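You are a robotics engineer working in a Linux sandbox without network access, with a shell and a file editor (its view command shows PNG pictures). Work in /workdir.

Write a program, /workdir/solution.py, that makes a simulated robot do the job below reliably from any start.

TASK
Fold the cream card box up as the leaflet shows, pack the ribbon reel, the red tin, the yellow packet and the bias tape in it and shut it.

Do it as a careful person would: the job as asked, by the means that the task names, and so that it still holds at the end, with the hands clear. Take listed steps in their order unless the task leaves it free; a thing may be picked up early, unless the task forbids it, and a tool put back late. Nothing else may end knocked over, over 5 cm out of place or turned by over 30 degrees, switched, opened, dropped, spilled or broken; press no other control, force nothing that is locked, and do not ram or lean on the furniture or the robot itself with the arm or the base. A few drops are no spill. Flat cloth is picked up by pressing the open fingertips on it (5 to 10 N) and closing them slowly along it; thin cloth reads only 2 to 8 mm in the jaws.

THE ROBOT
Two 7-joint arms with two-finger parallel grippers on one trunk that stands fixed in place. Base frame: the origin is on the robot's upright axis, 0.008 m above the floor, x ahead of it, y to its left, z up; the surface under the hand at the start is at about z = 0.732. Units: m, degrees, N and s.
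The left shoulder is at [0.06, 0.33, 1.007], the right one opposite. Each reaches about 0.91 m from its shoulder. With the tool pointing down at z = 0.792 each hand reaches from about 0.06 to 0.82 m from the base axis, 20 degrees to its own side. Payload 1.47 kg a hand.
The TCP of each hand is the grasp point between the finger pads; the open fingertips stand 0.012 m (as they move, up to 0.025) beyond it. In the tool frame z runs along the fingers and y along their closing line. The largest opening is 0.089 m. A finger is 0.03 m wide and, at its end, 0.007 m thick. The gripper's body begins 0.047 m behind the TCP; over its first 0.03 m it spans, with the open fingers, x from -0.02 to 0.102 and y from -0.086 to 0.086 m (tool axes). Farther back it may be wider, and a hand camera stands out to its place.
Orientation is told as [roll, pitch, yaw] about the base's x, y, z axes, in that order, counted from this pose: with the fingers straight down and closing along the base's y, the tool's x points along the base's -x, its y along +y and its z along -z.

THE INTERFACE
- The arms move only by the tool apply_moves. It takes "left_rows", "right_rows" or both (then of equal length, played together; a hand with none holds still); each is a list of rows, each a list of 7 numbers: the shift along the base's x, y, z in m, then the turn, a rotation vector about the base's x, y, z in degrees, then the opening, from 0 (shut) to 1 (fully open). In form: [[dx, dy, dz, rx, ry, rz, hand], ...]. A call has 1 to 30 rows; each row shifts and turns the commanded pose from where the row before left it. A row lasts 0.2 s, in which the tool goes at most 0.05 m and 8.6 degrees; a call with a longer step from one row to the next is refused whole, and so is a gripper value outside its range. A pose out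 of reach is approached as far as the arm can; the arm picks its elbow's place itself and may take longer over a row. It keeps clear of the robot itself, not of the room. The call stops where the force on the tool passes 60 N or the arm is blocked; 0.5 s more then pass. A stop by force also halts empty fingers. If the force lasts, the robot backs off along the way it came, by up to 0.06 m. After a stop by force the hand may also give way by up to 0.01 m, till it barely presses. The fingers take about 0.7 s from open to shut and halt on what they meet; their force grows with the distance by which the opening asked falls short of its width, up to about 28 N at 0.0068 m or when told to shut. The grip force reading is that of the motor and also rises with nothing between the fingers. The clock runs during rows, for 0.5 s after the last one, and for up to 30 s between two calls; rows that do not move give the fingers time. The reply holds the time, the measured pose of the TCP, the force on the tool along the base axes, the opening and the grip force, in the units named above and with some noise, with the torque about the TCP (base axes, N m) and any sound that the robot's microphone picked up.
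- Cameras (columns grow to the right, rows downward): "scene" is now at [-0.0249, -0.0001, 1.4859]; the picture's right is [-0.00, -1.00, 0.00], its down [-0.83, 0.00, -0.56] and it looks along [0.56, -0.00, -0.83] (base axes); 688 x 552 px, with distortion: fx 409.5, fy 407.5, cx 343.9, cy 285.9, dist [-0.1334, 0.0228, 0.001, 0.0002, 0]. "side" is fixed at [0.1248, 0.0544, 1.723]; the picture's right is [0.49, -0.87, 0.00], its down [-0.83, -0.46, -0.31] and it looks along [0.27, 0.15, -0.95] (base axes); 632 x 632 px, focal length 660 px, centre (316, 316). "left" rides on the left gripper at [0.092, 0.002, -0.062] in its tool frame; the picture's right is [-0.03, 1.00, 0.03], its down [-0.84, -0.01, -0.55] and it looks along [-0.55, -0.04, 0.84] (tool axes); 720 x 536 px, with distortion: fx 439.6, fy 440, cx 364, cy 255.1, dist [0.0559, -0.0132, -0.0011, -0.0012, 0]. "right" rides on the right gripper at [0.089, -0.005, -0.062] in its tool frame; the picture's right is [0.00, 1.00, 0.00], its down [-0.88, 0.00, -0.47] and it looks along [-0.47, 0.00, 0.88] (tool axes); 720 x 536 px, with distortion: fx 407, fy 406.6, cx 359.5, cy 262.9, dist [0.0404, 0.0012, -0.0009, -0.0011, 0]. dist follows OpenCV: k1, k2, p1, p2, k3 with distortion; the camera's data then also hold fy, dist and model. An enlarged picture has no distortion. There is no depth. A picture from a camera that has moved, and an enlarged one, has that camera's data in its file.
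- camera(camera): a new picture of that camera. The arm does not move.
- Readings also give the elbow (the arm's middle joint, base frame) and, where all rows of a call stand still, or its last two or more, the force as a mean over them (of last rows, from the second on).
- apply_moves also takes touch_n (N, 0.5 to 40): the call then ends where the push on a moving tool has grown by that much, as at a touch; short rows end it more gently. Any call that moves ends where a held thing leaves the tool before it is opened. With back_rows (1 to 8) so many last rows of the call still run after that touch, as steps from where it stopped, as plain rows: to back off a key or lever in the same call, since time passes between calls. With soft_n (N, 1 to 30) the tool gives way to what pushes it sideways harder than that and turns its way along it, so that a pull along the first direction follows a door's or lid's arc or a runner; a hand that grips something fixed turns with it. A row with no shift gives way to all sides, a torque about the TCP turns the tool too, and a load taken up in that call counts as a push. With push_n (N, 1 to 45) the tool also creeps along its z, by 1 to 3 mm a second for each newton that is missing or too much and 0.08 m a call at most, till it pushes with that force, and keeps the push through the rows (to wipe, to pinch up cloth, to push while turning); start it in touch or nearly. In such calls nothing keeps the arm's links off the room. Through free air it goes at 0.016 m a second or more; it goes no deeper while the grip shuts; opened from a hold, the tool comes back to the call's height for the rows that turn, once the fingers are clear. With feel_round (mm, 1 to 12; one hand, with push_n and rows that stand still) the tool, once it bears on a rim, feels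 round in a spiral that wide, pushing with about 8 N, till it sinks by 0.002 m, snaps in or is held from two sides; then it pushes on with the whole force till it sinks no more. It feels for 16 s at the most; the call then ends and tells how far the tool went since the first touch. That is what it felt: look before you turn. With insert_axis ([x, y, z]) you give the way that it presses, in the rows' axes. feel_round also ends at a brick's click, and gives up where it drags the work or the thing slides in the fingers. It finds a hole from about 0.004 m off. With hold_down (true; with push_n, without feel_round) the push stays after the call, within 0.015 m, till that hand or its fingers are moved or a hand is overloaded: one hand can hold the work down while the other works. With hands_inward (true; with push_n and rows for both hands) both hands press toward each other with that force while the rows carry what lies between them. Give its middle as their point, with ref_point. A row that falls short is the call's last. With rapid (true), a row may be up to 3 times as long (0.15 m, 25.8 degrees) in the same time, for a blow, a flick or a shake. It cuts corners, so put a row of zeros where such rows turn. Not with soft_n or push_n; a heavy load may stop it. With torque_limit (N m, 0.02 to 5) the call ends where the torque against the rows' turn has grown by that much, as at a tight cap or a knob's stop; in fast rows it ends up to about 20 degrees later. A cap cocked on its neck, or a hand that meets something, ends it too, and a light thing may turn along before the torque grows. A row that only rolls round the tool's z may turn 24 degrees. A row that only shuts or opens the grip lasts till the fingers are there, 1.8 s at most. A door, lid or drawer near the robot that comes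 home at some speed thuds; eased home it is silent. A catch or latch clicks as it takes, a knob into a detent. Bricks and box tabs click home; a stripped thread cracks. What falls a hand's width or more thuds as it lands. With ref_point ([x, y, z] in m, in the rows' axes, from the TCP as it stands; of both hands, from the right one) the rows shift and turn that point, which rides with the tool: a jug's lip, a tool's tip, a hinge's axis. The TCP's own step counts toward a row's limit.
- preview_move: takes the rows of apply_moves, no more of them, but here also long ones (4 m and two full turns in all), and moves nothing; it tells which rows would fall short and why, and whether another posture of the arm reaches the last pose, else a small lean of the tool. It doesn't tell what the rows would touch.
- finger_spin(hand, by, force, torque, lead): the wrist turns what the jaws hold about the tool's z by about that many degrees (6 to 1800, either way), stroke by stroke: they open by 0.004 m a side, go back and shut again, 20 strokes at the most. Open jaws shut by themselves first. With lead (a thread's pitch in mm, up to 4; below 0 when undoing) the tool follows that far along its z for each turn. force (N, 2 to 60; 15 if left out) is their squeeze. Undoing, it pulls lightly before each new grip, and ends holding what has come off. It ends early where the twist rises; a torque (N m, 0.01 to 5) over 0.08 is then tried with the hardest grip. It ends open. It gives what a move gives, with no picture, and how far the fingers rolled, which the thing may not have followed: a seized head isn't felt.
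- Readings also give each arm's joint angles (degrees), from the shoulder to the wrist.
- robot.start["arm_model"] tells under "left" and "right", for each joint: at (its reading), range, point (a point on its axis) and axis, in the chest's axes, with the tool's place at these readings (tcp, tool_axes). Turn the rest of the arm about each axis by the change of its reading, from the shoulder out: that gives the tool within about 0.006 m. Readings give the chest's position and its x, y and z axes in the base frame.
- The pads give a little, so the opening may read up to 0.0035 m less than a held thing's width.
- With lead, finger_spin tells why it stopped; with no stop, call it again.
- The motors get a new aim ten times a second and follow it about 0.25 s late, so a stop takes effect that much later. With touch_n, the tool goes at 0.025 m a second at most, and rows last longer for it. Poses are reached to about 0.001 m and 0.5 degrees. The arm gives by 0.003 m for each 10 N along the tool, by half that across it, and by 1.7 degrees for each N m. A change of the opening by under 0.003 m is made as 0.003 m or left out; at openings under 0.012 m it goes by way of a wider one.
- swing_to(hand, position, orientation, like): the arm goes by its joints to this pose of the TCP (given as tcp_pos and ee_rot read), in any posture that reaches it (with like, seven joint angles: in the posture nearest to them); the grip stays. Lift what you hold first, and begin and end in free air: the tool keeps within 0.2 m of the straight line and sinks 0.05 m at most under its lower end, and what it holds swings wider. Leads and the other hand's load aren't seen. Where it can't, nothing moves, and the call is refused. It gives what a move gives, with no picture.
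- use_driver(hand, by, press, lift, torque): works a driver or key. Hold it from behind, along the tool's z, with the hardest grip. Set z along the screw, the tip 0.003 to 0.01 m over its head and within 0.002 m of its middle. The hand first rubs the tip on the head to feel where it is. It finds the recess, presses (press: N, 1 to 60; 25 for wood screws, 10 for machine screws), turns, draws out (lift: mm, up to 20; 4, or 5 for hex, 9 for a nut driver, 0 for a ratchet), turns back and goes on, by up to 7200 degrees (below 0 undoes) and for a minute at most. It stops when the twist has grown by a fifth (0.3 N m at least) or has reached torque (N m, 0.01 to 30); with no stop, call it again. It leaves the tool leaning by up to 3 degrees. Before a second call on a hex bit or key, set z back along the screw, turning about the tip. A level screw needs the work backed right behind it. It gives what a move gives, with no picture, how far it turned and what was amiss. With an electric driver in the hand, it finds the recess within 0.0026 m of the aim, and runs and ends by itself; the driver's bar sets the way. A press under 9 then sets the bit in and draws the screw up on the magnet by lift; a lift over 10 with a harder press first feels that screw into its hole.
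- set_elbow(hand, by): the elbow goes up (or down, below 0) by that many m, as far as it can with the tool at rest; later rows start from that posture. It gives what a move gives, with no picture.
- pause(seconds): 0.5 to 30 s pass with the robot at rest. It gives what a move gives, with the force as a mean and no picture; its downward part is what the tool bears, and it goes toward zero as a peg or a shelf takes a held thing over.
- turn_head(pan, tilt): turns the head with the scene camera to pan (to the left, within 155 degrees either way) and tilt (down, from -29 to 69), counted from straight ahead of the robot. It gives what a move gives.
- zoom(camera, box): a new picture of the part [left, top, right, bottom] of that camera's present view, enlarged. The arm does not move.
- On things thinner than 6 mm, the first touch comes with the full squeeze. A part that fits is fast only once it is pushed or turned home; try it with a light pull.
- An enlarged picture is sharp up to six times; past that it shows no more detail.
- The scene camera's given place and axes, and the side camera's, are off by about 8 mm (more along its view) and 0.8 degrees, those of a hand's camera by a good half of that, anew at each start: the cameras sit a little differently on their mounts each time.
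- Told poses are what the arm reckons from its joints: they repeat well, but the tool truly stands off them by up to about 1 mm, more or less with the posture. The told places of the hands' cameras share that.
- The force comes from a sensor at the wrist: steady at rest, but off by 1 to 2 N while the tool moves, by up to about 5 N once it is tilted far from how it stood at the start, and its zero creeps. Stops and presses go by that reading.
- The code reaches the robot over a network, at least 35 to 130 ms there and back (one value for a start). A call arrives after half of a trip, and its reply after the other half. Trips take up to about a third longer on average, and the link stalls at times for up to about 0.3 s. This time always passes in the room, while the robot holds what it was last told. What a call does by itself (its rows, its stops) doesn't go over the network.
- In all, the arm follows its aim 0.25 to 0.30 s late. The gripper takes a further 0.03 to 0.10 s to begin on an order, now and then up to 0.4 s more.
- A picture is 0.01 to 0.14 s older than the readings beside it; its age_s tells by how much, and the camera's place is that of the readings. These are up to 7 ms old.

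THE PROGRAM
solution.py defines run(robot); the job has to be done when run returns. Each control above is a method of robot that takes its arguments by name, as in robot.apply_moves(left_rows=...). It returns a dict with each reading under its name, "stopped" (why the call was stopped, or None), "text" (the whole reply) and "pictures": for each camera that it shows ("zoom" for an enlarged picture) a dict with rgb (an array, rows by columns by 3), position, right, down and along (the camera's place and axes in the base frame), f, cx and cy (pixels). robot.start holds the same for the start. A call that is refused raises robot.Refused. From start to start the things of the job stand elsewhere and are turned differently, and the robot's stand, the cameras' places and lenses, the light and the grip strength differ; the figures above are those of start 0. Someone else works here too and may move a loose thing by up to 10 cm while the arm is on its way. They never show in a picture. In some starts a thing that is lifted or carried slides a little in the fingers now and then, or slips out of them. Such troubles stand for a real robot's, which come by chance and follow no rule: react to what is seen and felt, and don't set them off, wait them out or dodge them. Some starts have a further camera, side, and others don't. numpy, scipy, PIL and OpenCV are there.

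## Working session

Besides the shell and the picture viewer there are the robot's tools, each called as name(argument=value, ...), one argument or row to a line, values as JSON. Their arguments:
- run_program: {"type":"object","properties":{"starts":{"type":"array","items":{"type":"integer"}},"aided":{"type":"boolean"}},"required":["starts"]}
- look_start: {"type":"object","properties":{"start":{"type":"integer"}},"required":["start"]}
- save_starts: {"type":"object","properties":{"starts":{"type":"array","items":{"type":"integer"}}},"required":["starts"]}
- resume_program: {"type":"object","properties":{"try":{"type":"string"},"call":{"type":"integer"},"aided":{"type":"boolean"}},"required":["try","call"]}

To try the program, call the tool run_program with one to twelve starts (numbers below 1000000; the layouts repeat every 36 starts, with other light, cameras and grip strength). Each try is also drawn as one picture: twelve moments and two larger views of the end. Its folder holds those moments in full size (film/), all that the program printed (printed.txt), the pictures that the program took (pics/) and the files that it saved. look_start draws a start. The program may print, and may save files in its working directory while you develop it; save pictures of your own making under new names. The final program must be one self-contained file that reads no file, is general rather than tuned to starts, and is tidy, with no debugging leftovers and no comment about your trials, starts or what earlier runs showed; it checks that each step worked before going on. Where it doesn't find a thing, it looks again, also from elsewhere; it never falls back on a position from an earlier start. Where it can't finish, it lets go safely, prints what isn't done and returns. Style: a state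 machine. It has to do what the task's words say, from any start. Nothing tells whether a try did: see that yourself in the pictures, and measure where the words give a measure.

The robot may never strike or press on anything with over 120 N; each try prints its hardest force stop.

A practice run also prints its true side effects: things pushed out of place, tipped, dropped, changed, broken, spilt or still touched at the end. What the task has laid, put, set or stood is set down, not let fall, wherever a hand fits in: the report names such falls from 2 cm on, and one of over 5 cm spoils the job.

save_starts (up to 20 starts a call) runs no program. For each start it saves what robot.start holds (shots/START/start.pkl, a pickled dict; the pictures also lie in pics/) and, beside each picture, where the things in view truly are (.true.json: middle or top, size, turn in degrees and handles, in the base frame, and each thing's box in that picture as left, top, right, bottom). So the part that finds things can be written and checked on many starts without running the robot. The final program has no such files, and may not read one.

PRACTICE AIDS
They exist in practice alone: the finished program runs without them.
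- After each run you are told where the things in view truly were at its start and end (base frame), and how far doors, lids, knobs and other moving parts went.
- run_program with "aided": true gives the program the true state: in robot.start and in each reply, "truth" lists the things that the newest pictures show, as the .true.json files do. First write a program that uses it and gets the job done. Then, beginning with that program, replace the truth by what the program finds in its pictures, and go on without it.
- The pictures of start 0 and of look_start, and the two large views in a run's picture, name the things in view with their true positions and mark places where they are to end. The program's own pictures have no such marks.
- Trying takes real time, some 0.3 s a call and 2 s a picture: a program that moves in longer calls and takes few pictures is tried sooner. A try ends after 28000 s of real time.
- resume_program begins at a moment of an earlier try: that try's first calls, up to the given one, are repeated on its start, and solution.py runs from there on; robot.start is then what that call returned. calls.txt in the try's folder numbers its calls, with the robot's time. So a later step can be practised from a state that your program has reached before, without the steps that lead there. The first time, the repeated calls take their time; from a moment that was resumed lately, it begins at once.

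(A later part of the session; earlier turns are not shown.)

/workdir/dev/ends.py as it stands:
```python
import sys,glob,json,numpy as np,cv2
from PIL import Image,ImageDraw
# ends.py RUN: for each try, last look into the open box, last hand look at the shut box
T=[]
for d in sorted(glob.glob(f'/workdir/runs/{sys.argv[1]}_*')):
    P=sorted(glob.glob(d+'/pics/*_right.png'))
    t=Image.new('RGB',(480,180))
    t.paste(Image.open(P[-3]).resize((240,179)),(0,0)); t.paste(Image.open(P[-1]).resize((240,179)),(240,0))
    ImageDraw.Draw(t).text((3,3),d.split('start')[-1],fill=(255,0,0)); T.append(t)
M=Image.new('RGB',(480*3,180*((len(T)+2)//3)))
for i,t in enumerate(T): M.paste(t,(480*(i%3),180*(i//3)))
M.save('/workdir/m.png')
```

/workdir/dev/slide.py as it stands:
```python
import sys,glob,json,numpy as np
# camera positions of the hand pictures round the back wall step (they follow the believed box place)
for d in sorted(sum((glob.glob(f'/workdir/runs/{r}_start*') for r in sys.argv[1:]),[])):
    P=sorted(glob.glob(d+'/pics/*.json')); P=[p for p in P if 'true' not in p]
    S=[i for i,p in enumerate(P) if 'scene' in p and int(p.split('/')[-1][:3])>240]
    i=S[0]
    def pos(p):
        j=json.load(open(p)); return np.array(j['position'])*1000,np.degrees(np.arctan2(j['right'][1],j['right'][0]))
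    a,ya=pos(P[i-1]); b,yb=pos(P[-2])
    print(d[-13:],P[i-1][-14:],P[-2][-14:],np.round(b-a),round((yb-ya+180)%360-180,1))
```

run_program(
  starts=[1048,1049,1050,1051,1052,1053,1054,1055,1056,1057,1058,1059],
)

```text
start 1048: the program ran to its end; ended at 735 s after 361 calls; force stops 0; side effects: none; picture: runs/136_start1048/film.png
truly, at the start (base frame, m): cream card box middle [0.502, -0.019, 0.733], turned 2.0 degrees; ribbon reel middle [0.605, -0.275, 0.741], turned -10.0 degrees; cream card box inside top [0.502, -0.017, 0.734], turned 2.0 degrees; red tin middle [0.314, -0.262, 0.741], turned 177.0 degrees; yellow packet middle [0.453, -0.263, 0.739], turned -9.0 degrees; bias tape middle [0.384, -0.227, 0.74], turned -83.0 degrees; cream card box left side middle [0.389, -0.022, 0.733], turned to -0.0 degrees (shut 90.0, open 0.0); cream card box front wall middle [0.505, -0.127, 0.733], turned to -0.0 degrees (shut 90.0, open 0.0); cream card box back wall middle [0.499, 0.089, 0.733], turned to -0.0 degrees (shut 90.0, open 0.0); cream card box inner wall middle [0.507, -0.187, 0.733], turned to -0.0 degrees (shut 90.0, open 0.0); cream card box left front ear middle [0.392, -0.13, 0.733], turned to -0.0 degrees (shut 90.0, open 0.0); cream card box left back ear middle [0.386, 0.085, 0.733], turned to 0.0 degrees (shut 90.0, open 0.0); cream card box wall top middle [0.506, -0.157, 0.733], turned to -0.0 degrees (shut 90.0, open 0.0); cream card box right side middle [0.615, -0.016, 0.733], turned to -0.0 degrees (shut 90.0, open 0.0); cream card box right front ear middle [0.618, -0.123, 0.733], turned to -0.0 degrees (shut 90.0, open 0.0); cream card box right back ear middle [0.612, 0.092, 0.733], turned to 0.0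 degrees (shut 90.0, open 0.0)
truly, at the end (base frame, m): cream card box middle [0.481, -0.025, 0.733], turned 5.0 degrees; ribbon reel middle [0.511, 0.01, 0.744], turned -4.0 degrees; cream card box inside top [0.481, -0.023, 0.734], turned 5.0 degrees; red tin middle [0.442, 0.009, 0.744], turned 168.0 degrees; yellow packet middle [0.52, -0.053, 0.742], turned -84.0 degrees; bias tape middle [0.445, -0.056, 0.743], turned -84.0 degrees
truly, parts that move: cream card box left side turns from 90 (shut) to 0 (open) degrees: -0 at the start, -0 to 148.7 on the way, 89.7 at the end; cream card box front wall turns from 90 (shut) to 0 (open) degrees: -0 at the start, -0 to 90.7 on the way, 89.5 at the end; cream card box back wall turns from 90 (shut) to 0 (open) degrees: -0 at the start, -0.1 to 90.5 on the way, 87.1 at the end; cream card box inner wall turns from 90 (shut) to 0 (open) degrees: -0 at the start, -0 to 135.8 on the way, 93.9 at the end; cream card box left front ear turns from 90 (shut) to 0 (open) degrees: -0 at the start, -35.8 to 172 on the way, 89.6 at the end; cream card box left back ear turns from 90 (shut) to 0 (open) degrees: 0 at the start, -35.7 to 172 on the way, 89.4 at the end; cream card box wall top turns from 90 (shut) to 0 (open) degrees: -0 at the start, -0 to 87.3 on the way, 85.3 at the end; cream card box right side turns from 90 (shut) to 0 (open) degrees: -0 at the start, -0 to 152.6 on the way, 91 at the end
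The box is folded, packed and shut.

start 1049: the program ran to its end; ended at 730 s after 354 calls; force stops 0; side effects: none; picture: runs/136_start1049/film.png
truly, at the start (base frame, m): cream card box middle [0.464, 0.263, 0.748], turned -12.0 degrees; ribbon reel middle [0.316, -0.016, 0.757], turned 151.0 degrees; cream card box inside top [0.464, 0.265, 0.75], turned -12.0 degrees; red tin middle [0.324, -0.182, 0.755], turned 160.0 degrees; yellow packet middle [0.595, -0.064, 0.755], turned -143.0 degrees; bias tape middle [0.481, -0.071, 0.756], turned 122.0 degrees; cream card box front wall middle [0.441, 0.157, 0.748], turned to -0.0 degrees (shut 90.0, open 0.0); cream card box wall top middle [0.435, 0.128, 0.748], turned to -0.0 degrees (shut 90.0, open 0.0); cream card box left front ear middle [0.331, 0.182, 0.748], turned to -0.0 degrees (shut 90.0, open 0.0); cream card box left side middle [0.353, 0.287, 0.748], turned to -0.0 degrees (shut 90.0, open 0.0); cream card box inner wall middle [0.428, 0.099, 0.748], turned to -0.0 degrees (shut 90.0, open 0.0); cream card box right front ear middle [0.552, 0.134, 0.748], turned to -0.0 degrees (shut 90.0, open 0.0); cream card box right side middle [0.574, 0.239, 0.748], turned to -0.0 degrees (shut 90.0, open 0.0); cream card box back wall middle [0.487, 0.369, 0.748], turned to -0.0 degrees (shut 90.0, open 0.0); cream card box left back ear middle [0.376, 0.392, 0.748], turned to 0.0 degrees (shut 90.0, open 0.0); leaflet middle [0.74, 0.219, 0.879], turned -95.0 degrees
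truly, at the end (base frame, m): cream card box middle [0.453, 0.034, 0.748], turned 5.0 degrees; ribbon reel middle [0.478, 0.068, 0.76], turned 82.0 degrees; cream card box inside top [0.453, 0.036, 0.75], turned 5.0 degrees; red tin middle [0.413, 0.07, 0.758], turned 135.0 degrees; yellow packet middle [0.49, 0.005, 0.758], turned 95.0 degrees; bias tape middle [0.415, 0.004, 0.759], turned 95.0 degrees
truly, parts that move: cream card box front wall turns from 90 (shut) to 0 (open) degrees: -0 at the start, -0 to 90.7 on the way, 89.5 at the end; cream card box wall top turns from 90 (shut) to 0 (open) degrees: -0 at the start, -0 to 86 on the way, 82.6 at the end; cream card box left front ear turns from 90 (shut) to 0 (open) degrees: -0 at the start, -38.9 to 172 on the way, 89.6 at the end; cream card box left side turns from 90 (shut) to 0 (open) degrees: -0 at the start, -0 to 149.4 on the way, 89.5 at the end; cream card box inner wall turns from 90 (shut) to 0 (open) degrees: -0 at the start, -0 to 127.1 on the way, 96.6 at the end; cream card box right front ear turns from 90 (shut) to 0 (open) degrees: -0 at the start, -33.9 to 172 on the way, 89.6 at the end; cream card box right side turns from 90 (shut) to 0 (open) degrees: -0 at the start, -0 to 148.3 on the way, 89.6 at the end; cream card box back wall turns from 90 (shut) to 0 (open) degrees: -0 at the start, -0.1 to 90.6 on the way, 87.1 at the end
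The box is folded, packed and shut.

start 1050: the program ran to its end; ended at 753 s after 368 calls; force stops 0; side effects: none; picture: runs/136_start1050/film.png
truly, at the start (base frame, m): cream card box middle [0.394, 0.188, 0.741], turned -4.0 degrees; ribbon reel middle [0.331, -0.076, 0.75], turned -47.0 degrees; cream card box inside top [0.394, 0.19, 0.742], turned -4.0 degrees; red tin middle [0.33, -0.177, 0.748], turned 158.0 degrees; yellow packet middle [0.458, -0.093, 0.748], turned 175.0 degrees; bias tape middle [0.451, -0.176, 0.748], turned 94.0 degrees; cream card box right side middle [0.507, 0.18, 0.741], turned to -0.0 degrees (shut 90.0, open 0.0); cream card box front wall middle [0.387, 0.08, 0.741], turned to -0.0 degrees (shut 90.0, open 0.0); cream card box right front ear middle [0.499, 0.073, 0.741], turned to -0.0 degrees (shut 90.0, open 0.0); leaflet middle [0.674, 0.13, 0.872], turned -92.0 degrees; cream card box wall top middle [0.385, 0.05, 0.741], turned to -0.0 degrees (shut 90.0, open 0.0); cream card box back wall middle [0.401, 0.296, 0.741], turned to -0.0 degrees (shut 90.0, open 0.0); cream card box right back ear middle [0.514, 0.288, 0.741], turned to 0.0 degrees (shut 90.0, open 0.0); cream card box inner wall middle [0.383, 0.021, 0.741], turned to -0.0 degrees (shut 90.0, open 0.0); cream card box left side middle [0.281, 0.196, 0.741], turned to -0.0 degrees (shut 90.0, open 0.0); cream card box left front ear middle [0.274, 0.088, 0.741], turned to -0.0 degrees (shut 90.0, open 0.0)
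truly, at the end (base frame, m): cream card box middle [0.414, 0.041, 0.741], turned 0.0 degrees; ribbon reel middle [0.444, 0.071, 0.753], turned -93.0 degrees; cream card box inside top [0.414, 0.043, 0.742], turned 0.0 degrees; red tin middle [0.378, 0.08, 0.751], turned 128.0 degrees; yellow packet middle [0.452, 0.01, 0.751], turned 90.0 degrees; bias tape middle [0.374, 0.015, 0.751], turned 90.0 degrees; cream card box left back ear middle [0.357, 0.12, 0.768], turned to 89.5 degrees (shut 90.0, open 0.0); cream card box back wall middle [0.415, 0.124, 0.767], turned to 87.7 degrees (shut 90.0, open 0.0)
truly, parts that move: cream card box right side turns from 90 (shut) to 0 (open) degrees: -0 at the start, -0 to 148.8 on the way, 89.4 at the end; cream card box front wall turns from 90 (shut) to 0 (open) degrees: -0 at the start, -0 to 90.5 on the way, 89.5 at the end; cream card box right front ear turns from 90 (shut) to 0 (open) degrees: -0 at the start, -36.1 to 172 on the way, 89.6 at the end; cream card box wall top turns from 90 (shut) to 0 (open) degrees: -0 at the start, -0 to 87.6 on the way, 85 at the end; cream card box back wall turns from 90 (shut) to 0 (open) degrees: -0 at the start, -0.1 to 90.5 on the way, 87.7 at the end; cream card box right back ear turns from 90 (shut) to 0 (open) degrees: 0 at the start, -36 to 172 on the way, 89.4 at the end; cream card box inner wall turns from 90 (shut) to 0 (open) degrees: -0 at the start, -0 to 116.8 on the way, 94.2 at the end; cream card box left side turns from 90 (shut) to 0 (open) degrees: -0 at the start, -0 to 149.4 on the way, 89.4 at the end
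The box is folded, packed and shut.

start 1051: the program ran to its end; ended at 671 s after 325 calls; force stops 0; side effects: none; picture: runs/136_start1051/film.png
truly, at the start (base frame, m): cream card box middle [0.411, 0.047, 0.746], turned -9.0 degrees; ribbon reel middle [0.554, -0.153, 0.754], turned 48.0 degrees; cream card box inside top [0.411, 0.049, 0.748], turned -9.0 degrees; red tin middle [0.506, -0.214, 0.753], turned 31.0 degrees; yellow packet middle [0.315, -0.202, 0.753], turned 135.0 degrees; bias tape middle [0.406, -0.251, 0.753], turned 6.0 degrees; cream card box right side middle [0.522, 0.029, 0.746], turned to -0.0 degrees (shut 90.0, open 0.0); cream card box front wall middle [0.393, -0.06, 0.746], turned to -0.0 degrees (shut 90.0, open 0.0); cream card box right front ear middle [0.505, -0.077, 0.746], turned to -0.0 degrees (shut 90.0, open 0.0); cream card box wall top middle [0.389, -0.089, 0.746], turned to -0.0 degrees (shut 90.0, open 0.0); cream card box back wall middle [0.428, 0.154, 0.746], turned to -0.0 degrees (shut 90.0, open 0.0); cream card box right back ear middle [0.539, 0.135, 0.746], turned to 0.0 degrees (shut 90.0, open 0.0); cream card box inner wall middle [0.384, -0.118, 0.746], turned to -0.0 degrees (shut 90.0, open 0.0); cream card box left side middle [0.299, 0.065, 0.746], turned to -0.0 degrees (shut 90.0, open 0.0); cream card box left front ear middle [0.282, -0.041, 0.746], turned to -0.0 degrees (shut 90.0, open 0.0); cream card box left back ear middle [0.316, 0.172, 0.746], turned to 0.0 degrees (shut 90.0, open 0.0)
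truly, at the end (base frame, m): cream card box middle [0.412, 0.052, 0.746], turned 0.0 degrees; ribbon reel middle [0.442, 0.084, 0.757], turned 33.0 degrees; cream card box inside top [0.412, 0.054, 0.748], turned 0.0 degrees; red tin middle [0.376, 0.092, 0.756], turned 16.0 degrees; yellow packet middle [0.451, 0.023, 0.756], turned 90.0 degrees; bias tape middle [0.373, 0.025, 0.756], turned -90.0 degrees; cream card box left back ear middle [0.355, 0.13, 0.773], turned to 89.7 degrees (shut 90.0, open 0.0); cream card box back wall middle [0.413, 0.135, 0.773], turned to 87.7 degrees (shut 90.0, open 0.0)
truly, parts that move: cream card box right side turns from 90 (shut) to 0 (open) degrees: -0 at the start, -0 to 148.1 on the way, 90.3 at the end; cream card box front wall turns from 90 (shut) to 0 (open) degrees: -0 at the start, -0 to 90.7 on the way, 89.5 at the end; cream card box right front ear turns from 90 (shut) to 0 (open) degrees: -0 at the start, -33.3 to 172 on the way, 89.6 at the end; cream card box wall top turns from 90 (shut) to 0 (open) degrees: -0 at the start, -0 to 84 on the way, 82.4 at the end; cream card box back wall turns from 90 (shut) to 0 (open) degrees: -0 at the start, -0.3 to 90.5 on the way, 87.7 at the end; cream card box right back ear turns from 90 (shut) to 0 (open) degrees: 0 at the start, -33.2 to 172 on the way, 89.5 at the end; cream card box inner wall turns from 90 (shut) to 0 (open) degrees: -0 at the start, -0 to 133.3 on the way, 96.8 at the end; cream card box left side turns from 90 (shut) to 0 (open) degrees: -0 at the start, -0 to 151.3 on the way, 89.4 at the end
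The box is folded, packed and shut.

start 1052: the program ran to its end; ended at 744 s after 351 calls; force stops 0; side effects: none; picture: runs/136_start1052/film.png
truly, at the start (base frame, m): cream card box middle [0.396, 0.174, 0.74], turned 20.0 degrees; ribbon reel middle [0.407, -0.15, 0.749], turned -112.0 degrees; cream card box inside top [0.395, 0.176, 0.742], turned 20.0 degrees; red tin middle [0.336, -0.099, 0.748], turned -46.0 degrees; yellow packet middle [0.502, -0.064, 0.747], turned 27.0 degrees; bias tape middle [0.26, -0.172, 0.747], turned -15.0 degrees; cream card box right back ear middle [0.465, 0.314, 0.74], turned to 0.0 degrees (shut 90.0, open 0.0); cream card box right side middle [0.502, 0.213, 0.74], turned to -0.0 degrees (shut 90.0, open 0.0); cream card box back wall middle [0.359, 0.276, 0.74], turned to -0.0 degrees (shut 90.0, open 0.0); cream card box right lid wing middle [0.419, 0.411, 0.74], turned to 0.0 degrees (shut 90.0, open 0.0); cream card box right front ear middle [0.539, 0.111, 0.74], turned to -0.0 degrees (shut 90.0, open 0.0); cream card box inner wall middle [0.453, 0.016, 0.74], turned to -0.0 degrees (shut 90.0, open 0.0); cream card box lid middle [0.324, 0.373, 0.74], turned to 0.0 degrees (shut 90.0, open 0.0); cream card box front wall middle [0.433, 0.072, 0.74], turned to -0.0 degrees (shut 90.0, open 0.0); cream card box wall top middle [0.443, 0.044, 0.74], turned to -0.0 degrees (shut 90.0, open 0.0); cream card box left back ear middle [0.253, 0.237, 0.74], turned to 0.0 degrees (shut 90.0, open 0.0)
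truly, at the end (base frame, m): cream card box middle [0.382, 0.056, 0.74], turned -10.0 degrees; ribbon reel middle [0.418, 0.079, 0.752], turned -137.0 degrees; cream card box inside top [0.383, 0.058, 0.742], turned -10.0 degrees; red tin middle [0.353, 0.098, 0.751], turned -101.0 degrees; yellow packet middle [0.413, 0.016, 0.75], turned -100.0 degrees; bias tape middle [0.338, 0.036, 0.75], turned -101.0 degrees; cream card box left back ear middle [0.341, 0.143, 0.766], turned to 89.5 degrees (shut 90.0, open 0.0); cream card box back wall middle [0.397, 0.137, 0.767], turned to 87.7 degrees (shut 90.0, open 0.0)
truly, parts that move: cream card box right back ear turns from 90 (shut) to 0 (open) degrees: 0 at the start, -40.8 to 172 on the way, 89.4 at the end; cream card box right side turns from 90 (shut) to 0 (open) degrees: -0 at the start, -0 to 150 on the way, 89.8 at the end; cream card box back wall turns from 90 (shut) to 0 (open) degrees: -0 at the start, -0.1 to 90.5 on the way, 87.7 at the end; cream card box right lid wing turns from 90 (shut) to 0 (open) degrees: 0 at the start, 0 to 154.1 on the way, 90.9 at the end; cream card box right front ear turns from 90 (shut) to 0 (open) degrees: -0 at the start, -40.9 to 172 on the way, 89.6 at the end; cream card box inner wall turns from 90 (shut) to 0 (open) degrees: -0 at the start, -0 to 126.9 on the way, 98 at the end; cream card box lid turns from 90 (shut) to 0 (open) degrees: 0 at the start, 0 to 93.2 on the way, 93.2 at the end; cream card box front wall turns from 90 (shut) to 0 (open) degrees: -0 at the start, -0 to 90.6 on the way, 89.5 at the end
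The box is folded, packed and shut.

start 1053: the program ran to its end; ended at 690 s after 329 calls; force stops 0; side effects: none; picture: runs/136_start1053/film.png
truly, at the start (base frame, m): cream card box middle [0.403, 0.151, 0.738], turned 9.0 degrees; ribbon reel middle [0.43, -0.174, 0.747], turned -75.0 degrees; cream card box inside top [0.403, 0.153, 0.74], turned 9.0 degrees; red tin middle [0.583, -0.06, 0.747], turned -113.0 degrees; yellow packet middle [0.489, -0.13, 0.746], turned -64.0 degrees; bias tape middle [0.669, -0.028, 0.746], turned 67.0 degrees; cream card box back wall middle [0.387, 0.258, 0.738], turned to -0.0 degrees (shut 90.0, open 0.0); cream card box right side middle [0.515, 0.168, 0.738], turned to -0.0 degrees (shut 90.0, open 0.0); cream card box right back ear middle [0.499, 0.275, 0.738], turned to 0.0 degrees (shut 90.0, open 0.0); cream card box front wall middle [0.419, 0.044, 0.738], turned to -0.0 degrees (shut 90.0, open 0.0); cream card box left side middle [0.291, 0.134, 0.738], turned to -0.0 degrees (shut 90.0, open 0.0); cream card box right front ear middle [0.531, 0.062, 0.738], turned to -0.0 degrees (shut 90.0, open 0.0); cream card box left back ear middle [0.275, 0.241, 0.738], turned to 0.0 degrees (shut 90.0, open 0.0); cream card box wall top middle [0.424, 0.015, 0.738], turned to -0.0 degrees (shut 90.0, open 0.0); cream card box lid middle [0.371, 0.36, 0.738], turned to 0.0 degrees (shut 90.0, open 0.0); cream card box left front ear middle [0.308, 0.028, 0.738], turned to -0.0 degrees (shut 90.0, open 0.0)
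truly, at the end (base frame, m): cream card box middle [0.434, 0.037, 0.738], turned 4.0 degrees; ribbon reel middle [0.461, 0.072, 0.75], turned -131.0 degrees; cream card box inside top [0.434, 0.039, 0.74], turned 4.0 degrees; red tin middle [0.396, 0.073, 0.75], turned -139.0 degrees; yellow packet middle [0.472, 0.006, 0.749], turned -86.0 degrees; bias tape middle [0.395, 0.008, 0.749], turned 94.0 degrees; cream card box left back ear middle [0.372, 0.111, 0.765], turned to 90.1 degrees (shut 90.0, open 0.0)
truly, parts that move: cream card box back wall turns from 90 (shut) to 0 (open) degrees: -0 at the start, -0.1 to 90.8 on the way, 87.3 at the end; cream card box right side turns from 90 (shut) to 0 (open) degrees: -0 at the start, -0 to 149.1 on the way, 89.4 at the end; cream card box right back ear turns from 90 (shut) to 0 (open) degrees: 0 at the start, -36.8 to 171.4 on the way, 90.9 at the end; cream card box front wall turns from 90 (shut) to 0 (open) degrees: -0 at the start, -0 to 90.8 on the way, 89.5 at the end; cream card box left side turns from 90 (shut) to 0 (open) degrees: -0 at the start, -0 to 148.1 on the way, 89.4 at the end; cream card box right front ear turns from 90 (shut) to 0 (open) degrees: -0 at the start, -36.9 to 170.2 on the way, 89.6 at the end; cream card box left back ear turns from 90 (shut) to 0 (open) degrees: 0 at the start, -33.3 to 172 on the way, 90.1 at the end; cream card box wall top turns from 90 (shut) to 0 (open) degrees: -0 at the start, -0 to 88.3 on the way, 85.6 at the end
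The box is folded, packed and shut.

start 1054: the program ran to its end; ended at 790 s after 371 calls; force stops 0; side effects: none; picture: runs/136_start1054/film.png
truly, at the start (base frame, m): cream card box middle [0.545, 0.136, 0.747], turned 18.0 degrees; ribbon reel middle [0.525, -0.153, 0.756], turned -79.0 degrees; cream card box inside top [0.545, 0.137, 0.748], turned 18.0 degrees; red tin middle [0.72, -0.007, 0.754], turned 127.0 degrees; yellow packet middle [0.461, -0.083, 0.754], turned 128.0 degrees; bias tape middle [0.592, -0.175, 0.755], turned -145.0 degrees; cream card box left back ear middle [0.404, 0.202, 0.747], turned to 0.0 degrees (shut 90.0, open 0.0); cream card box left side middle [0.438, 0.1, 0.747], turned to -0.0 degrees (shut 90.0, open 0.0); cream card box back wall middle [0.511, 0.238, 0.747], turned to -0.0 degrees (shut 90.0, open 0.0); cream card box left lid wing middle [0.381, 0.307, 0.747], turned to 0.0 degrees (shut 90.0, open 0.0); cream card box lid middle [0.479, 0.336, 0.747], turned to 0.0 degrees (shut 90.0, open 0.0); cream card box left front ear middle [0.472, -0.002, 0.747], turned to -0.0 degrees (shut 90.0, open 0.0); cream card box right back ear middle [0.619, 0.273, 0.747], turned to 0.0 degrees (shut 90.0, open 0.0); cream card box front wall middle [0.58, 0.033, 0.747], turned to -0.0 degrees (shut 90.0, open 0.0); cream card box right side middle [0.653, 0.171, 0.747], turned to -0.0 degrees (shut 90.0, open 0.0); cream card box inner wall middle [0.598, -0.023, 0.747], turned to -0.0 degrees (shut 90.0, open 0.0)
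truly, at the end (base frame, m): cream card box middle [0.464, 0.024, 0.747], turned 5.0 degrees; ribbon reel middle [0.493, 0.059, 0.759], turned -89.0 degrees; cream card box inside top [0.464, 0.026, 0.748], turned 5.0 degrees; red tin middle [0.427, 0.059, 0.757], turned 117.0 degrees; yellow packet middle [0.505, -0.004, 0.757], turned 94.0 degrees; bias tape middle [0.427, -0.006, 0.758], turned 95.0 degrees
truly, parts that move: cream card box left back ear turns from 90 (shut) to 0 (open) degrees: 0 at the start, -30.1 to 172 on the way, 89.4 at the end; cream card box left side turns from 90 (shut) to 0 (open) degrees: -0 at the start, -0 to 147.4 on the way, 90 at the end; cream card box back wall turns from 90 (shut) to 0 (open) degrees: -0 at the start, -0.1 to 90.5 on the way, 87 at the end; cream card box left lid wing turns from 90 (shut) to 0 (open) degrees: 0 at the start, 0 to 155.2 on the way, 91.7 at the end; cream card box lid turns from 90 (shut) to 0 (open) degrees: 0 at the start, 0 to 92.6 on the way, 92.6 at the end; cream card box left front ear turns from 90 (shut) to 0 (open) degrees: -0 at the start, -30.2 to 172 on the way, 89.6 at the end; cream card box right back ear turns from 90 (shut) to 0 (open) degrees: 0 at the start, -37.1 to 172 on the way, 89.5 at the end; cream card box front wall turns from 90 (shut) to 0 (open) degrees: -0 at the start, -0 to 90.8 on the way, 89.5 at the end
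The box is folded, packed and shut.

start 1055: the program ran to its end; ended at 738 s after 348 calls; force stops 0; side effects: none; picture: runs/136_start1055/film.png
truly, at the start (base frame, m): cream card box middle [0.48, 0.096, 0.751], turned 33.0 degrees; ribbon reel middle [0.357, -0.079, 0.76], turned -11.0 degrees; cream card box inside top [0.48, 0.098, 0.753], turned 33.0 degrees; red tin middle [0.463, -0.21, 0.759], turned -109.0 degrees; yellow packet middle [0.689, -0.202, 0.759], turned 84.0 degrees; bias tape middle [0.55, -0.136, 0.759], turned -163.0 degrees; cream card box back wall middle [0.422, 0.187, 0.751], turned to -0.0 degrees (shut 90.0, open 0.0); cream card box left back ear middle [0.327, 0.126, 0.751], turned to 0.0 degrees (shut 90.0, open 0.0); cream card box left side middle [0.385, 0.035, 0.751], turned to -0.0 degrees (shut 90.0, open 0.0); cream card box right back ear middle [0.518, 0.248, 0.751], turned to 0.0 degrees (shut 90.0, open 0.0); cream card box right side middle [0.576, 0.157, 0.751], turned to -0.0 degrees (shut 90.0, open 0.0); cream card box lid middle [0.367, 0.274, 0.751], turned to 0.0 degrees (shut 90.0, open 0.0); cream card box front wall middle [0.539, 0.005, 0.751], turned to -0.0 degrees (shut 90.0, open 0.0); cream card box left lid wing middle [0.279, 0.222, 0.751], turned to 0.0 degrees (shut 90.0, open 0.0); cream card box right lid wing middle [0.451, 0.332, 0.751], turned to 0.0 degrees (shut 90.0, open 0.0); cream card box left front ear middle [0.443, -0.055, 0.751], turned to -0.0 degrees (shut 90.0, open 0.0)
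truly, at the end (base frame, m): cream card box middle [0.493, -0.002, 0.751], turned 5.0 degrees; ribbon reel middle [0.521, 0.032, 0.763], turned -81.0 degrees; cream card box inside top [0.493, 0.0, 0.753], turned 5.0 degrees; red tin middle [0.455, 0.034, 0.762], turned -119.0 degrees; yellow packet middle [0.532, -0.031, 0.762], turned 95.0 degrees; bias tape middle [0.455, -0.033, 0.762], turned 95.0 degrees
truly, parts that move: cream card box back wall turns from 90 (shut) to 0 (open) degrees: -0 at the start, -0.1 to 90.5 on the way, 87.2 at the end; cream card box left back ear turns from 90 (shut) to 0 (open) degrees: 0 at the start, -27.9 to 172 on the way, 89.4 at the end; cream card box left side turns from 90 (shut) to 0 (open) degrees: -0 at the start, -0 to 146.8 on the way, 89.4 at the end; cream card box right back ear turns from 90 (shut) to 0 (open) degrees: 0 at the start, -33.7 to 172 on the way, 89.4 at the end; cream card box right side turns from 90 (shut) to 0 (open) degrees: -0 at the start, -0 to 148.3 on the way, 89.4 at the end; cream card box lid turns from 90 (shut) to 0 (open) degrees: 0 at the start, 0 to 93 on the way, 93 at the end; cream card box front wall turns from 90 (shut) to 0 (open) degrees: -0 at the start, -0 to 90.6 on the way, 89.5 at the end; cream card box left lid wing turns from 90 (shut) to 0 (open) degrees: 0 at the start, 0 to 155 on the way, 91.8 at the end
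The box is folded, packed and shut.

start 1056: the program ran to its end; ended at 680 s after 330 calls; force stops 0; side effects: none; picture: runs/136_start1056/film.png
truly, at the start (base frame, m): cream card box middle [0.416, 0.115, 0.733], turned -1.0 degrees; ribbon reel middle [0.551, -0.164, 0.741], turned -68.0 degrees; cream card box inside top [0.416, 0.117, 0.734], turned -1.0 degrees; red tin middle [0.431, -0.237, 0.74], turned -45.0 degrees; yellow packet middle [0.578, -0.232, 0.74], turned -11.0 degrees; bias tape middle [0.377, -0.128, 0.74], turned 127.0 degrees; leaflet middle [0.707, 0.089, 0.864], turned -92.0 degrees; cream card box right side middle [0.529, 0.113, 0.733], turned to -0.0 degrees (shut 90.0, open 0.0); cream card box right front ear middle [0.527, 0.006, 0.733], turned to -0.0 degrees (shut 90.0, open 0.0); cream card box front wall middle [0.414, 0.007, 0.733], turned to -0.0 degrees (shut 90.0, open 0.0); cream card box right back ear middle [0.531, 0.221, 0.733], turned to 0.0 degrees (shut 90.0, open 0.0); cream card box wall top middle [0.413, -0.023, 0.733], turned to -0.0 degrees (shut 90.0, open 0.0); cream card box back wall middle [0.418, 0.224, 0.733], turned to -0.0 degrees (shut 90.0, open 0.0); cream card box inner wall middle [0.413, -0.052, 0.733], turned to -0.0 degrees (shut 90.0, open 0.0); cream card box left side middle [0.303, 0.118, 0.733], turned to -0.0 degrees (shut 90.0, open 0.0); cream card box left front ear middle [0.301, 0.01, 0.733], turned to -0.0 degrees (shut 90.0, open 0.0)
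truly, at the end (base frame, m): cream card box middle [0.431, 0.044, 0.733], turned 5.0 degrees; ribbon reel middle [0.459, 0.078, 0.744], turned -77.0 degrees; cream card box inside top [0.431, 0.045, 0.734], turned 5.0 degrees; red tin middle [0.393, 0.08, 0.743], turned -54.0 degrees; yellow packet middle [0.472, 0.017, 0.743], turned -84.0 degrees; bias tape middle [0.395, 0.014, 0.743], turned 95.0 degrees; cream card box left back ear middle [0.367, 0.116, 0.759], turned to 89.5 degrees (shut 90.0, open 0.0)
truly, parts that move: cream card box right side turns from 90 (shut) to 0 (open) degrees: -0 at the start, -0 to 150.9 on the way, 90 at the end; cream card box right front ear turns from 90 (shut) to 0 (open) degrees: -0 at the start, -44.5 to 172 on the way, 89.6 at the end; cream card box front wall turns from 90 (shut) to 0 (open) degrees: -0 at the start, -0 to 90.6 on the way, 89.5 at the end; cream card box right back ear turns from 90 (shut) to 0 (open) degrees: 0 at the start, -44.5 to 172 on the way, 89.5 at the end; cream card box wall top turns from 90 (shut) to 0 (open) degrees: -0 at the start, -0.2 to 84.5 on the way, 81.3 at the end; cream card box back wall turns from 90 (shut) to 0 (open) degrees: -0 at the start, -0.1 to 90.5 on the way, 87.1 at the end; cream card box inner wall turns from 90 (shut) to 0 (open) degrees: -0 at the start, -0 to 129.9 on the way, 97.8 at the end; cream card box left side turns from 90 (shut) to 0 (open) degrees: -0 at the start, -0 to 150.2 on the way, 90 at the end
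The box is folded, packed and shut.

start 1057: the program ran to its end; ended at 855 s after 397 calls; force stops 0; side effects: none; picture: runs/136_start1057/film.png
truly, at the start (base frame, m): cream card box middle [0.578, 0.169, 0.751], turned 0.0 degrees; ribbon reel middle [0.514, -0.053, 0.759], turned 133.0 degrees; cream card box inside top [0.578, 0.17, 0.752], turned 0.0 degrees; red tin middle [0.542, -0.157, 0.758], turned -121.0 degrees; yellow packet middle [0.651, -0.151, 0.757], turned 148.0 degrees; bias tape middle [0.764, -0.071, 0.758], turned -150.0 degrees; cream card box left side middle [0.465, 0.168, 0.751], turned to -0.0 degrees (shut 90.0, open 0.0); cream card box left back ear middle [0.464, 0.276, 0.751], turned to 0.0 degrees (shut 90.0, open 0.0); cream card box left front ear middle [0.465, 0.061, 0.751], turned to -0.0 degrees (shut 90.0, open 0.0); cream card box inner wall middle [0.579, 0.001, 0.751], turned to -0.0 degrees (shut 90.0, open 0.0); cream card box wall top middle [0.578, 0.031, 0.751], turned to -0.0 degrees (shut 90.0, open 0.0); cream card box back wall middle [0.577, 0.277, 0.751], turned to 0.0 degrees (shut 90.0, open 0.0); cream card box front wall middle [0.578, 0.06, 0.751], turned to -0.0 degrees (shut 90.0, open 0.0); cream card box left lid wing middle [0.474, 0.383, 0.751], turned to 0.0 degrees (shut 90.0, open 0.0); cream card box lid middle [0.577, 0.38, 0.751], turned to 0.0 degrees (shut 90.0, open 0.0); cream card box right side middle [0.691, 0.169, 0.751], turned to -0.0 degrees (shut 90.0, open 0.0)
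truly, at the end (base frame, m): cream card box middle [0.542, -0.05, 0.751], turned 5.0 degrees; ribbon reel middle [0.572, -0.016, 0.762], turned 122.0 degrees; cream card box inside top [0.542, -0.048, 0.752], turned 5.0 degrees; red tin middle [0.505, -0.014, 0.761], turned -131.0 degrees; yellow packet middle [0.582, -0.079, 0.76], turned 95.0 degrees; bias tape middle [0.507, -0.078, 0.761], turned -85.0 degrees
truly, parts that move: cream card box left side turns from 90 (shut) to 0 (open) degrees: -0 at the start, -0.1 to 149.8 on the way, 90.3 at the end; cream card box left back ear turns from 90 (shut) to 0 (open) degrees: 0 at the start, -40.7 to 170.8 on the way, 89.5 at the end; cream card box left front ear turns from 90 (shut) to 0 (open) degrees: -0 at the start, -40.7 to 172 on the way, 89.6 at the end; cream card box inner wall turns from 90 (shut) to 0 (open) degrees: -0 at the start, -0 to 133.6 on the way, 93.6 at the end; cream card box wall top turns from 90 (shut) to 0 (open) degrees: -0 at the start, -0 to 88.1 on the way, 85.6 at the end; cream card box back wall turns from 90 (shut) to 0 (open) degrees: 0 at the start, -0.1 to 90.5 on the way, 87.1 at the end; cream card box front wall turns from 90 (shut) to 0 (open) degrees: -0 at the start, -0 to 90.6 on the way, 89.5 at the end; cream card box left lid wing turns from 90 (shut) to 0 (open) degrees: 0 at the start, 0 to 155.8 on the way, 91.9 at the end
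The box is folded, packed and shut.

start 1058: the program ran to its end; ended at 775 s after 394 calls; force stops 1, the hardest at 60 N; side effects: none; picture: runs/136_start1058/film.png
truly, at the start (base frame, m): cream card box middle [0.379, 0.04, 0.745], turned -4.0 degrees; ribbon reel middle [0.339, -0.177, 0.754], turned -12.0 degrees; cream card box inside top [0.379, 0.042, 0.747], turned -4.0 degrees; red tin middle [0.275, -0.179, 0.752], turned 4.0 degrees; yellow packet middle [0.422, -0.215, 0.752], turned 149.0 degrees; bias tape middle [0.573, 0.026, 0.753], turned 80.0 degrees; cream card box right side middle [0.492, 0.032, 0.745], turned to -0.0 degrees (shut 90.0, open 0.0); cream card box right back ear middle [0.5, 0.139, 0.745], turned to 0.0 degrees (shut 90.0, open 0.0); cream card box back wall middle [0.387, 0.148, 0.745], turned to -0.0 degrees (shut 90.0, open 0.0); cream card box right front ear middle [0.484, -0.075, 0.745], turned to -0.0 degrees (shut 90.0, open 0.0); cream card box front wall middle [0.371, -0.068, 0.745], turned to -0.0 degrees (shut 90.0, open 0.0); cream card box wall top middle [0.369, -0.098, 0.745], turned to -0.0 degrees (shut 90.0, open 0.0); leaflet middle [0.734, 0.057, 0.877], turned -98.0 degrees; cream card box left side middle [0.266, 0.048, 0.745], turned to -0.0 degrees (shut 90.0, open 0.0); cream card box right lid wing middle [0.497, 0.247, 0.745], turned to 0.0 degrees (shut 90.0, open 0.0); cream card box inner wall middle [0.367, -0.127, 0.745], turned to -0.0 degrees (shut 90.0, open 0.0)
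truly, at the end (base frame, m): cream card box middle [0.412, 0.003, 0.745], turned 5.0 degrees; ribbon reel middle [0.438, 0.037, 0.757], turned -22.0 degrees; cream card box inside top [0.411, 0.005, 0.747], turned 5.0 degrees; red tin middle [0.374, 0.039, 0.755], turned 8.0 degrees; yellow packet middle [0.452, -0.026, 0.755], turned 95.0 degrees; bias tape middle [0.375, -0.026, 0.756], turned 95.0 degrees
truly, parts that move: cream card box right side turns from 90 (shut) to 0 (open) degrees: -0 at the start, -0 to 155.8 on the way, 91.4 at the end; cream card box right back ear turns from 90 (shut) to 0 (open) degrees: 0 at the start, -61.8 to 171.6 on the way, 89.5 at the end; cream card box back wall turns from 90 (shut) to 0 (open) degrees: -0 at the start, -0.1 to 90.6 on the way, 87.1 at the end; cream card box right front ear turns from 90 (shut) to 0 (open) degrees: -0 at the start, -61.9 to 172 on the way, 89.6 at the end; cream card box front wall turns from 90 (shut) to 0 (open) degrees: -0 at the start, -0 to 90.5 on the way, 89.5 at the end; cream card box wall top turns from 90 (shut) to 0 (open) degrees: -0 at the start, -0 to 89 on the way, 86.5 at the end; cream card box left side turns from 90 (shut) to 0 (open) degrees: -0 at the start, -0 to 154.3 on the way, 90.5 at the end; cream card box right lid wing turns from 90 (shut) to 0 (open) degrees: 0 at the start, 0 to 154.7 on the way, 91.3 at the end
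Setback in folding up the sides: the move was stopped: stopped in row 3 (right hand): the force on the tool passed its limit at 60 N (the readings are from after the stop); the commanded pose is now the measured one.
The box is folded, packed and shut.

start 1059: the program ran to its end; ended at 790 s after 359 calls; force stops 0; side effects: none; picture: runs/136_start1059/film.png
truly, at the start (base frame, m): cream card box middle [0.582, 0.198, 0.732], turned -53.0 degrees; ribbon reel middle [0.544, -0.199, 0.74], turned 164.0 degrees; cream card box inside top [0.584, 0.199, 0.733], turned -53.0 degrees; red tin middle [0.499, -0.072, 0.739], turned -31.0 degrees; yellow packet middle [0.357, -0.051, 0.739], turned 69.0 degrees; bias tape middle [0.399, -0.133, 0.739], turned -180.0 degrees; cream card box wall top middle [0.472, 0.115, 0.732], turned to -0.0 degrees (shut 90.0, open 0.0); cream card box inner wall middle [0.449, 0.097, 0.732], turned to -0.0 degrees (shut 90.0, open 0.0); cream card box left front ear middle [0.428, 0.223, 0.732], turned to -0.0 degrees (shut 90.0, open 0.0); cream card box front wall middle [0.496, 0.133, 0.732], turned to -0.0 degrees (shut 90.0, open 0.0); cream card box left side middle [0.514, 0.288, 0.732], turned to -0.0 degrees (shut 90.0, open 0.0); cream card box right front ear middle [0.565, 0.043, 0.732], turned to -0.0 degrees (shut 90.0, open 0.0); cream card box right side middle [0.651, 0.108, 0.732], turned to -0.0 degrees (shut 90.0, open 0.0); cream card box left back ear middle [0.6, 0.353, 0.732], turned to 0.0 degrees (shut 90.0, open 0.0); cream card box back wall middle [0.669, 0.263, 0.732], turned to -0.0 degrees (shut 90.0, open 0.0); cream card box right back ear middle [0.736, 0.173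, 0.732], turned to 0.0 degrees (shut 90.0, open 0.0)
truly, at the end (base frame, m): cream card box middle [0.543, -0.052, 0.732], turned 5.0 degrees; ribbon reel middle [0.569, -0.017, 0.743], turned 154.0 degrees; cream card box inside top [0.543, -0.05, 0.733], turned 5.0 degrees; red tin middle [0.506, -0.015, 0.742], turned -41.0 degrees; yellow packet middle [0.582, -0.08, 0.742], turned 95.0 degrees; bias tape middle [0.508, -0.082, 0.742], turned 95.0 degrees
truly, parts that move: cream card box wall top turns from 90 (shut) to 0 (open) degrees: -0 at the start, -0.1 to 85.9 on the way, 83.1 at the end; cream card box inner wall turns from 90 (shut) to 0 (open) degrees: -0 at the start, -0.1 to 125.8 on the way, 96.1 at the end; cream card box left front ear turns from 90 (shut) to 0 (open) degrees: -0 at the start, -28.9 to 171.5 on the way, 89.6 at the end; cream card box front wall turns from 90 (shut) to 0 (open) degrees: -0 at the start, -0 to 90.6 on the way, 89.5 at the end; cream card box left side turns from 90 (shut) to 0 (open) degrees: -0 at the start, -0 to 147.1 on the way, 89.4 at the end; cream card box right front ear turns from 90 (shut) to 0 (open) degrees: -0 at the start, -29.5 to 171.8 on the way, 89.6 at the end; cream card box right side turns from 90 (shut) to 0 (open) degrees: -0 at the start, -0 to 147.3 on the way, 89.4 at the end; cream card box left back ear turns from 90 (shut) to 0 (open) degrees: 0 at the start, -28.8 to 172 on the way, 89.4 at the end
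The box is folded, packed and shut.
```

```bash
cd /workdir && md5sum solution.py bak/final_v3.py && python3 dev/ends.py 136; python3 dev/slide.py 136; ls; wc -l solution.py
```

```text
88b636cdd8f666ab15e3608ac494ca92  solution.py
88b636cdd8f666ab15e3608ac494ca92  bak/final_v3.py
136_start1048 293_right.json 385_right.json [ 3. -1. -1.] 0.2
136_start1049 286_right.json 378_right.json [ 2.  1. -0.] 0.1
136_start1050 300_right.json 394_right.json [4. 3. 0.] -0.1
136_start1051 254_right.json 347_right.json [-1.  0. -0.] 0.1
136_start1052 264_right.json 374_right.json [3. 4. 0.] 0.3
136_start1053 256_right.json 352_right.json [ 5.  5. -0.] 0.3
136_start1054 302_right.json 396_right.json [-0.  0. -1.] -0.5
136_start1055 276_right.json 373_right.json [ 7.  2. -0.] 0.1
136_start1056 259_right.json 352_right.json [2. 3. 1.] 0.0
136_start1057 310_right.json 426_right.json [2. 1. 1.] 0.1
136_start1058 325_right.json 419_right.json [1. 2. 0.] 0.0
136_start1059 289_right.json 383_right.json [ 6.  2. -0.] 0.4
bak
build.sh
dev
last.sh
lastn.sh
lat.sh
lg.sh
lg2.sh
m.png
m2.png
mont.py
pics
runs
shots
solution.py
src
start0
summ.py
1668 solution.py
```

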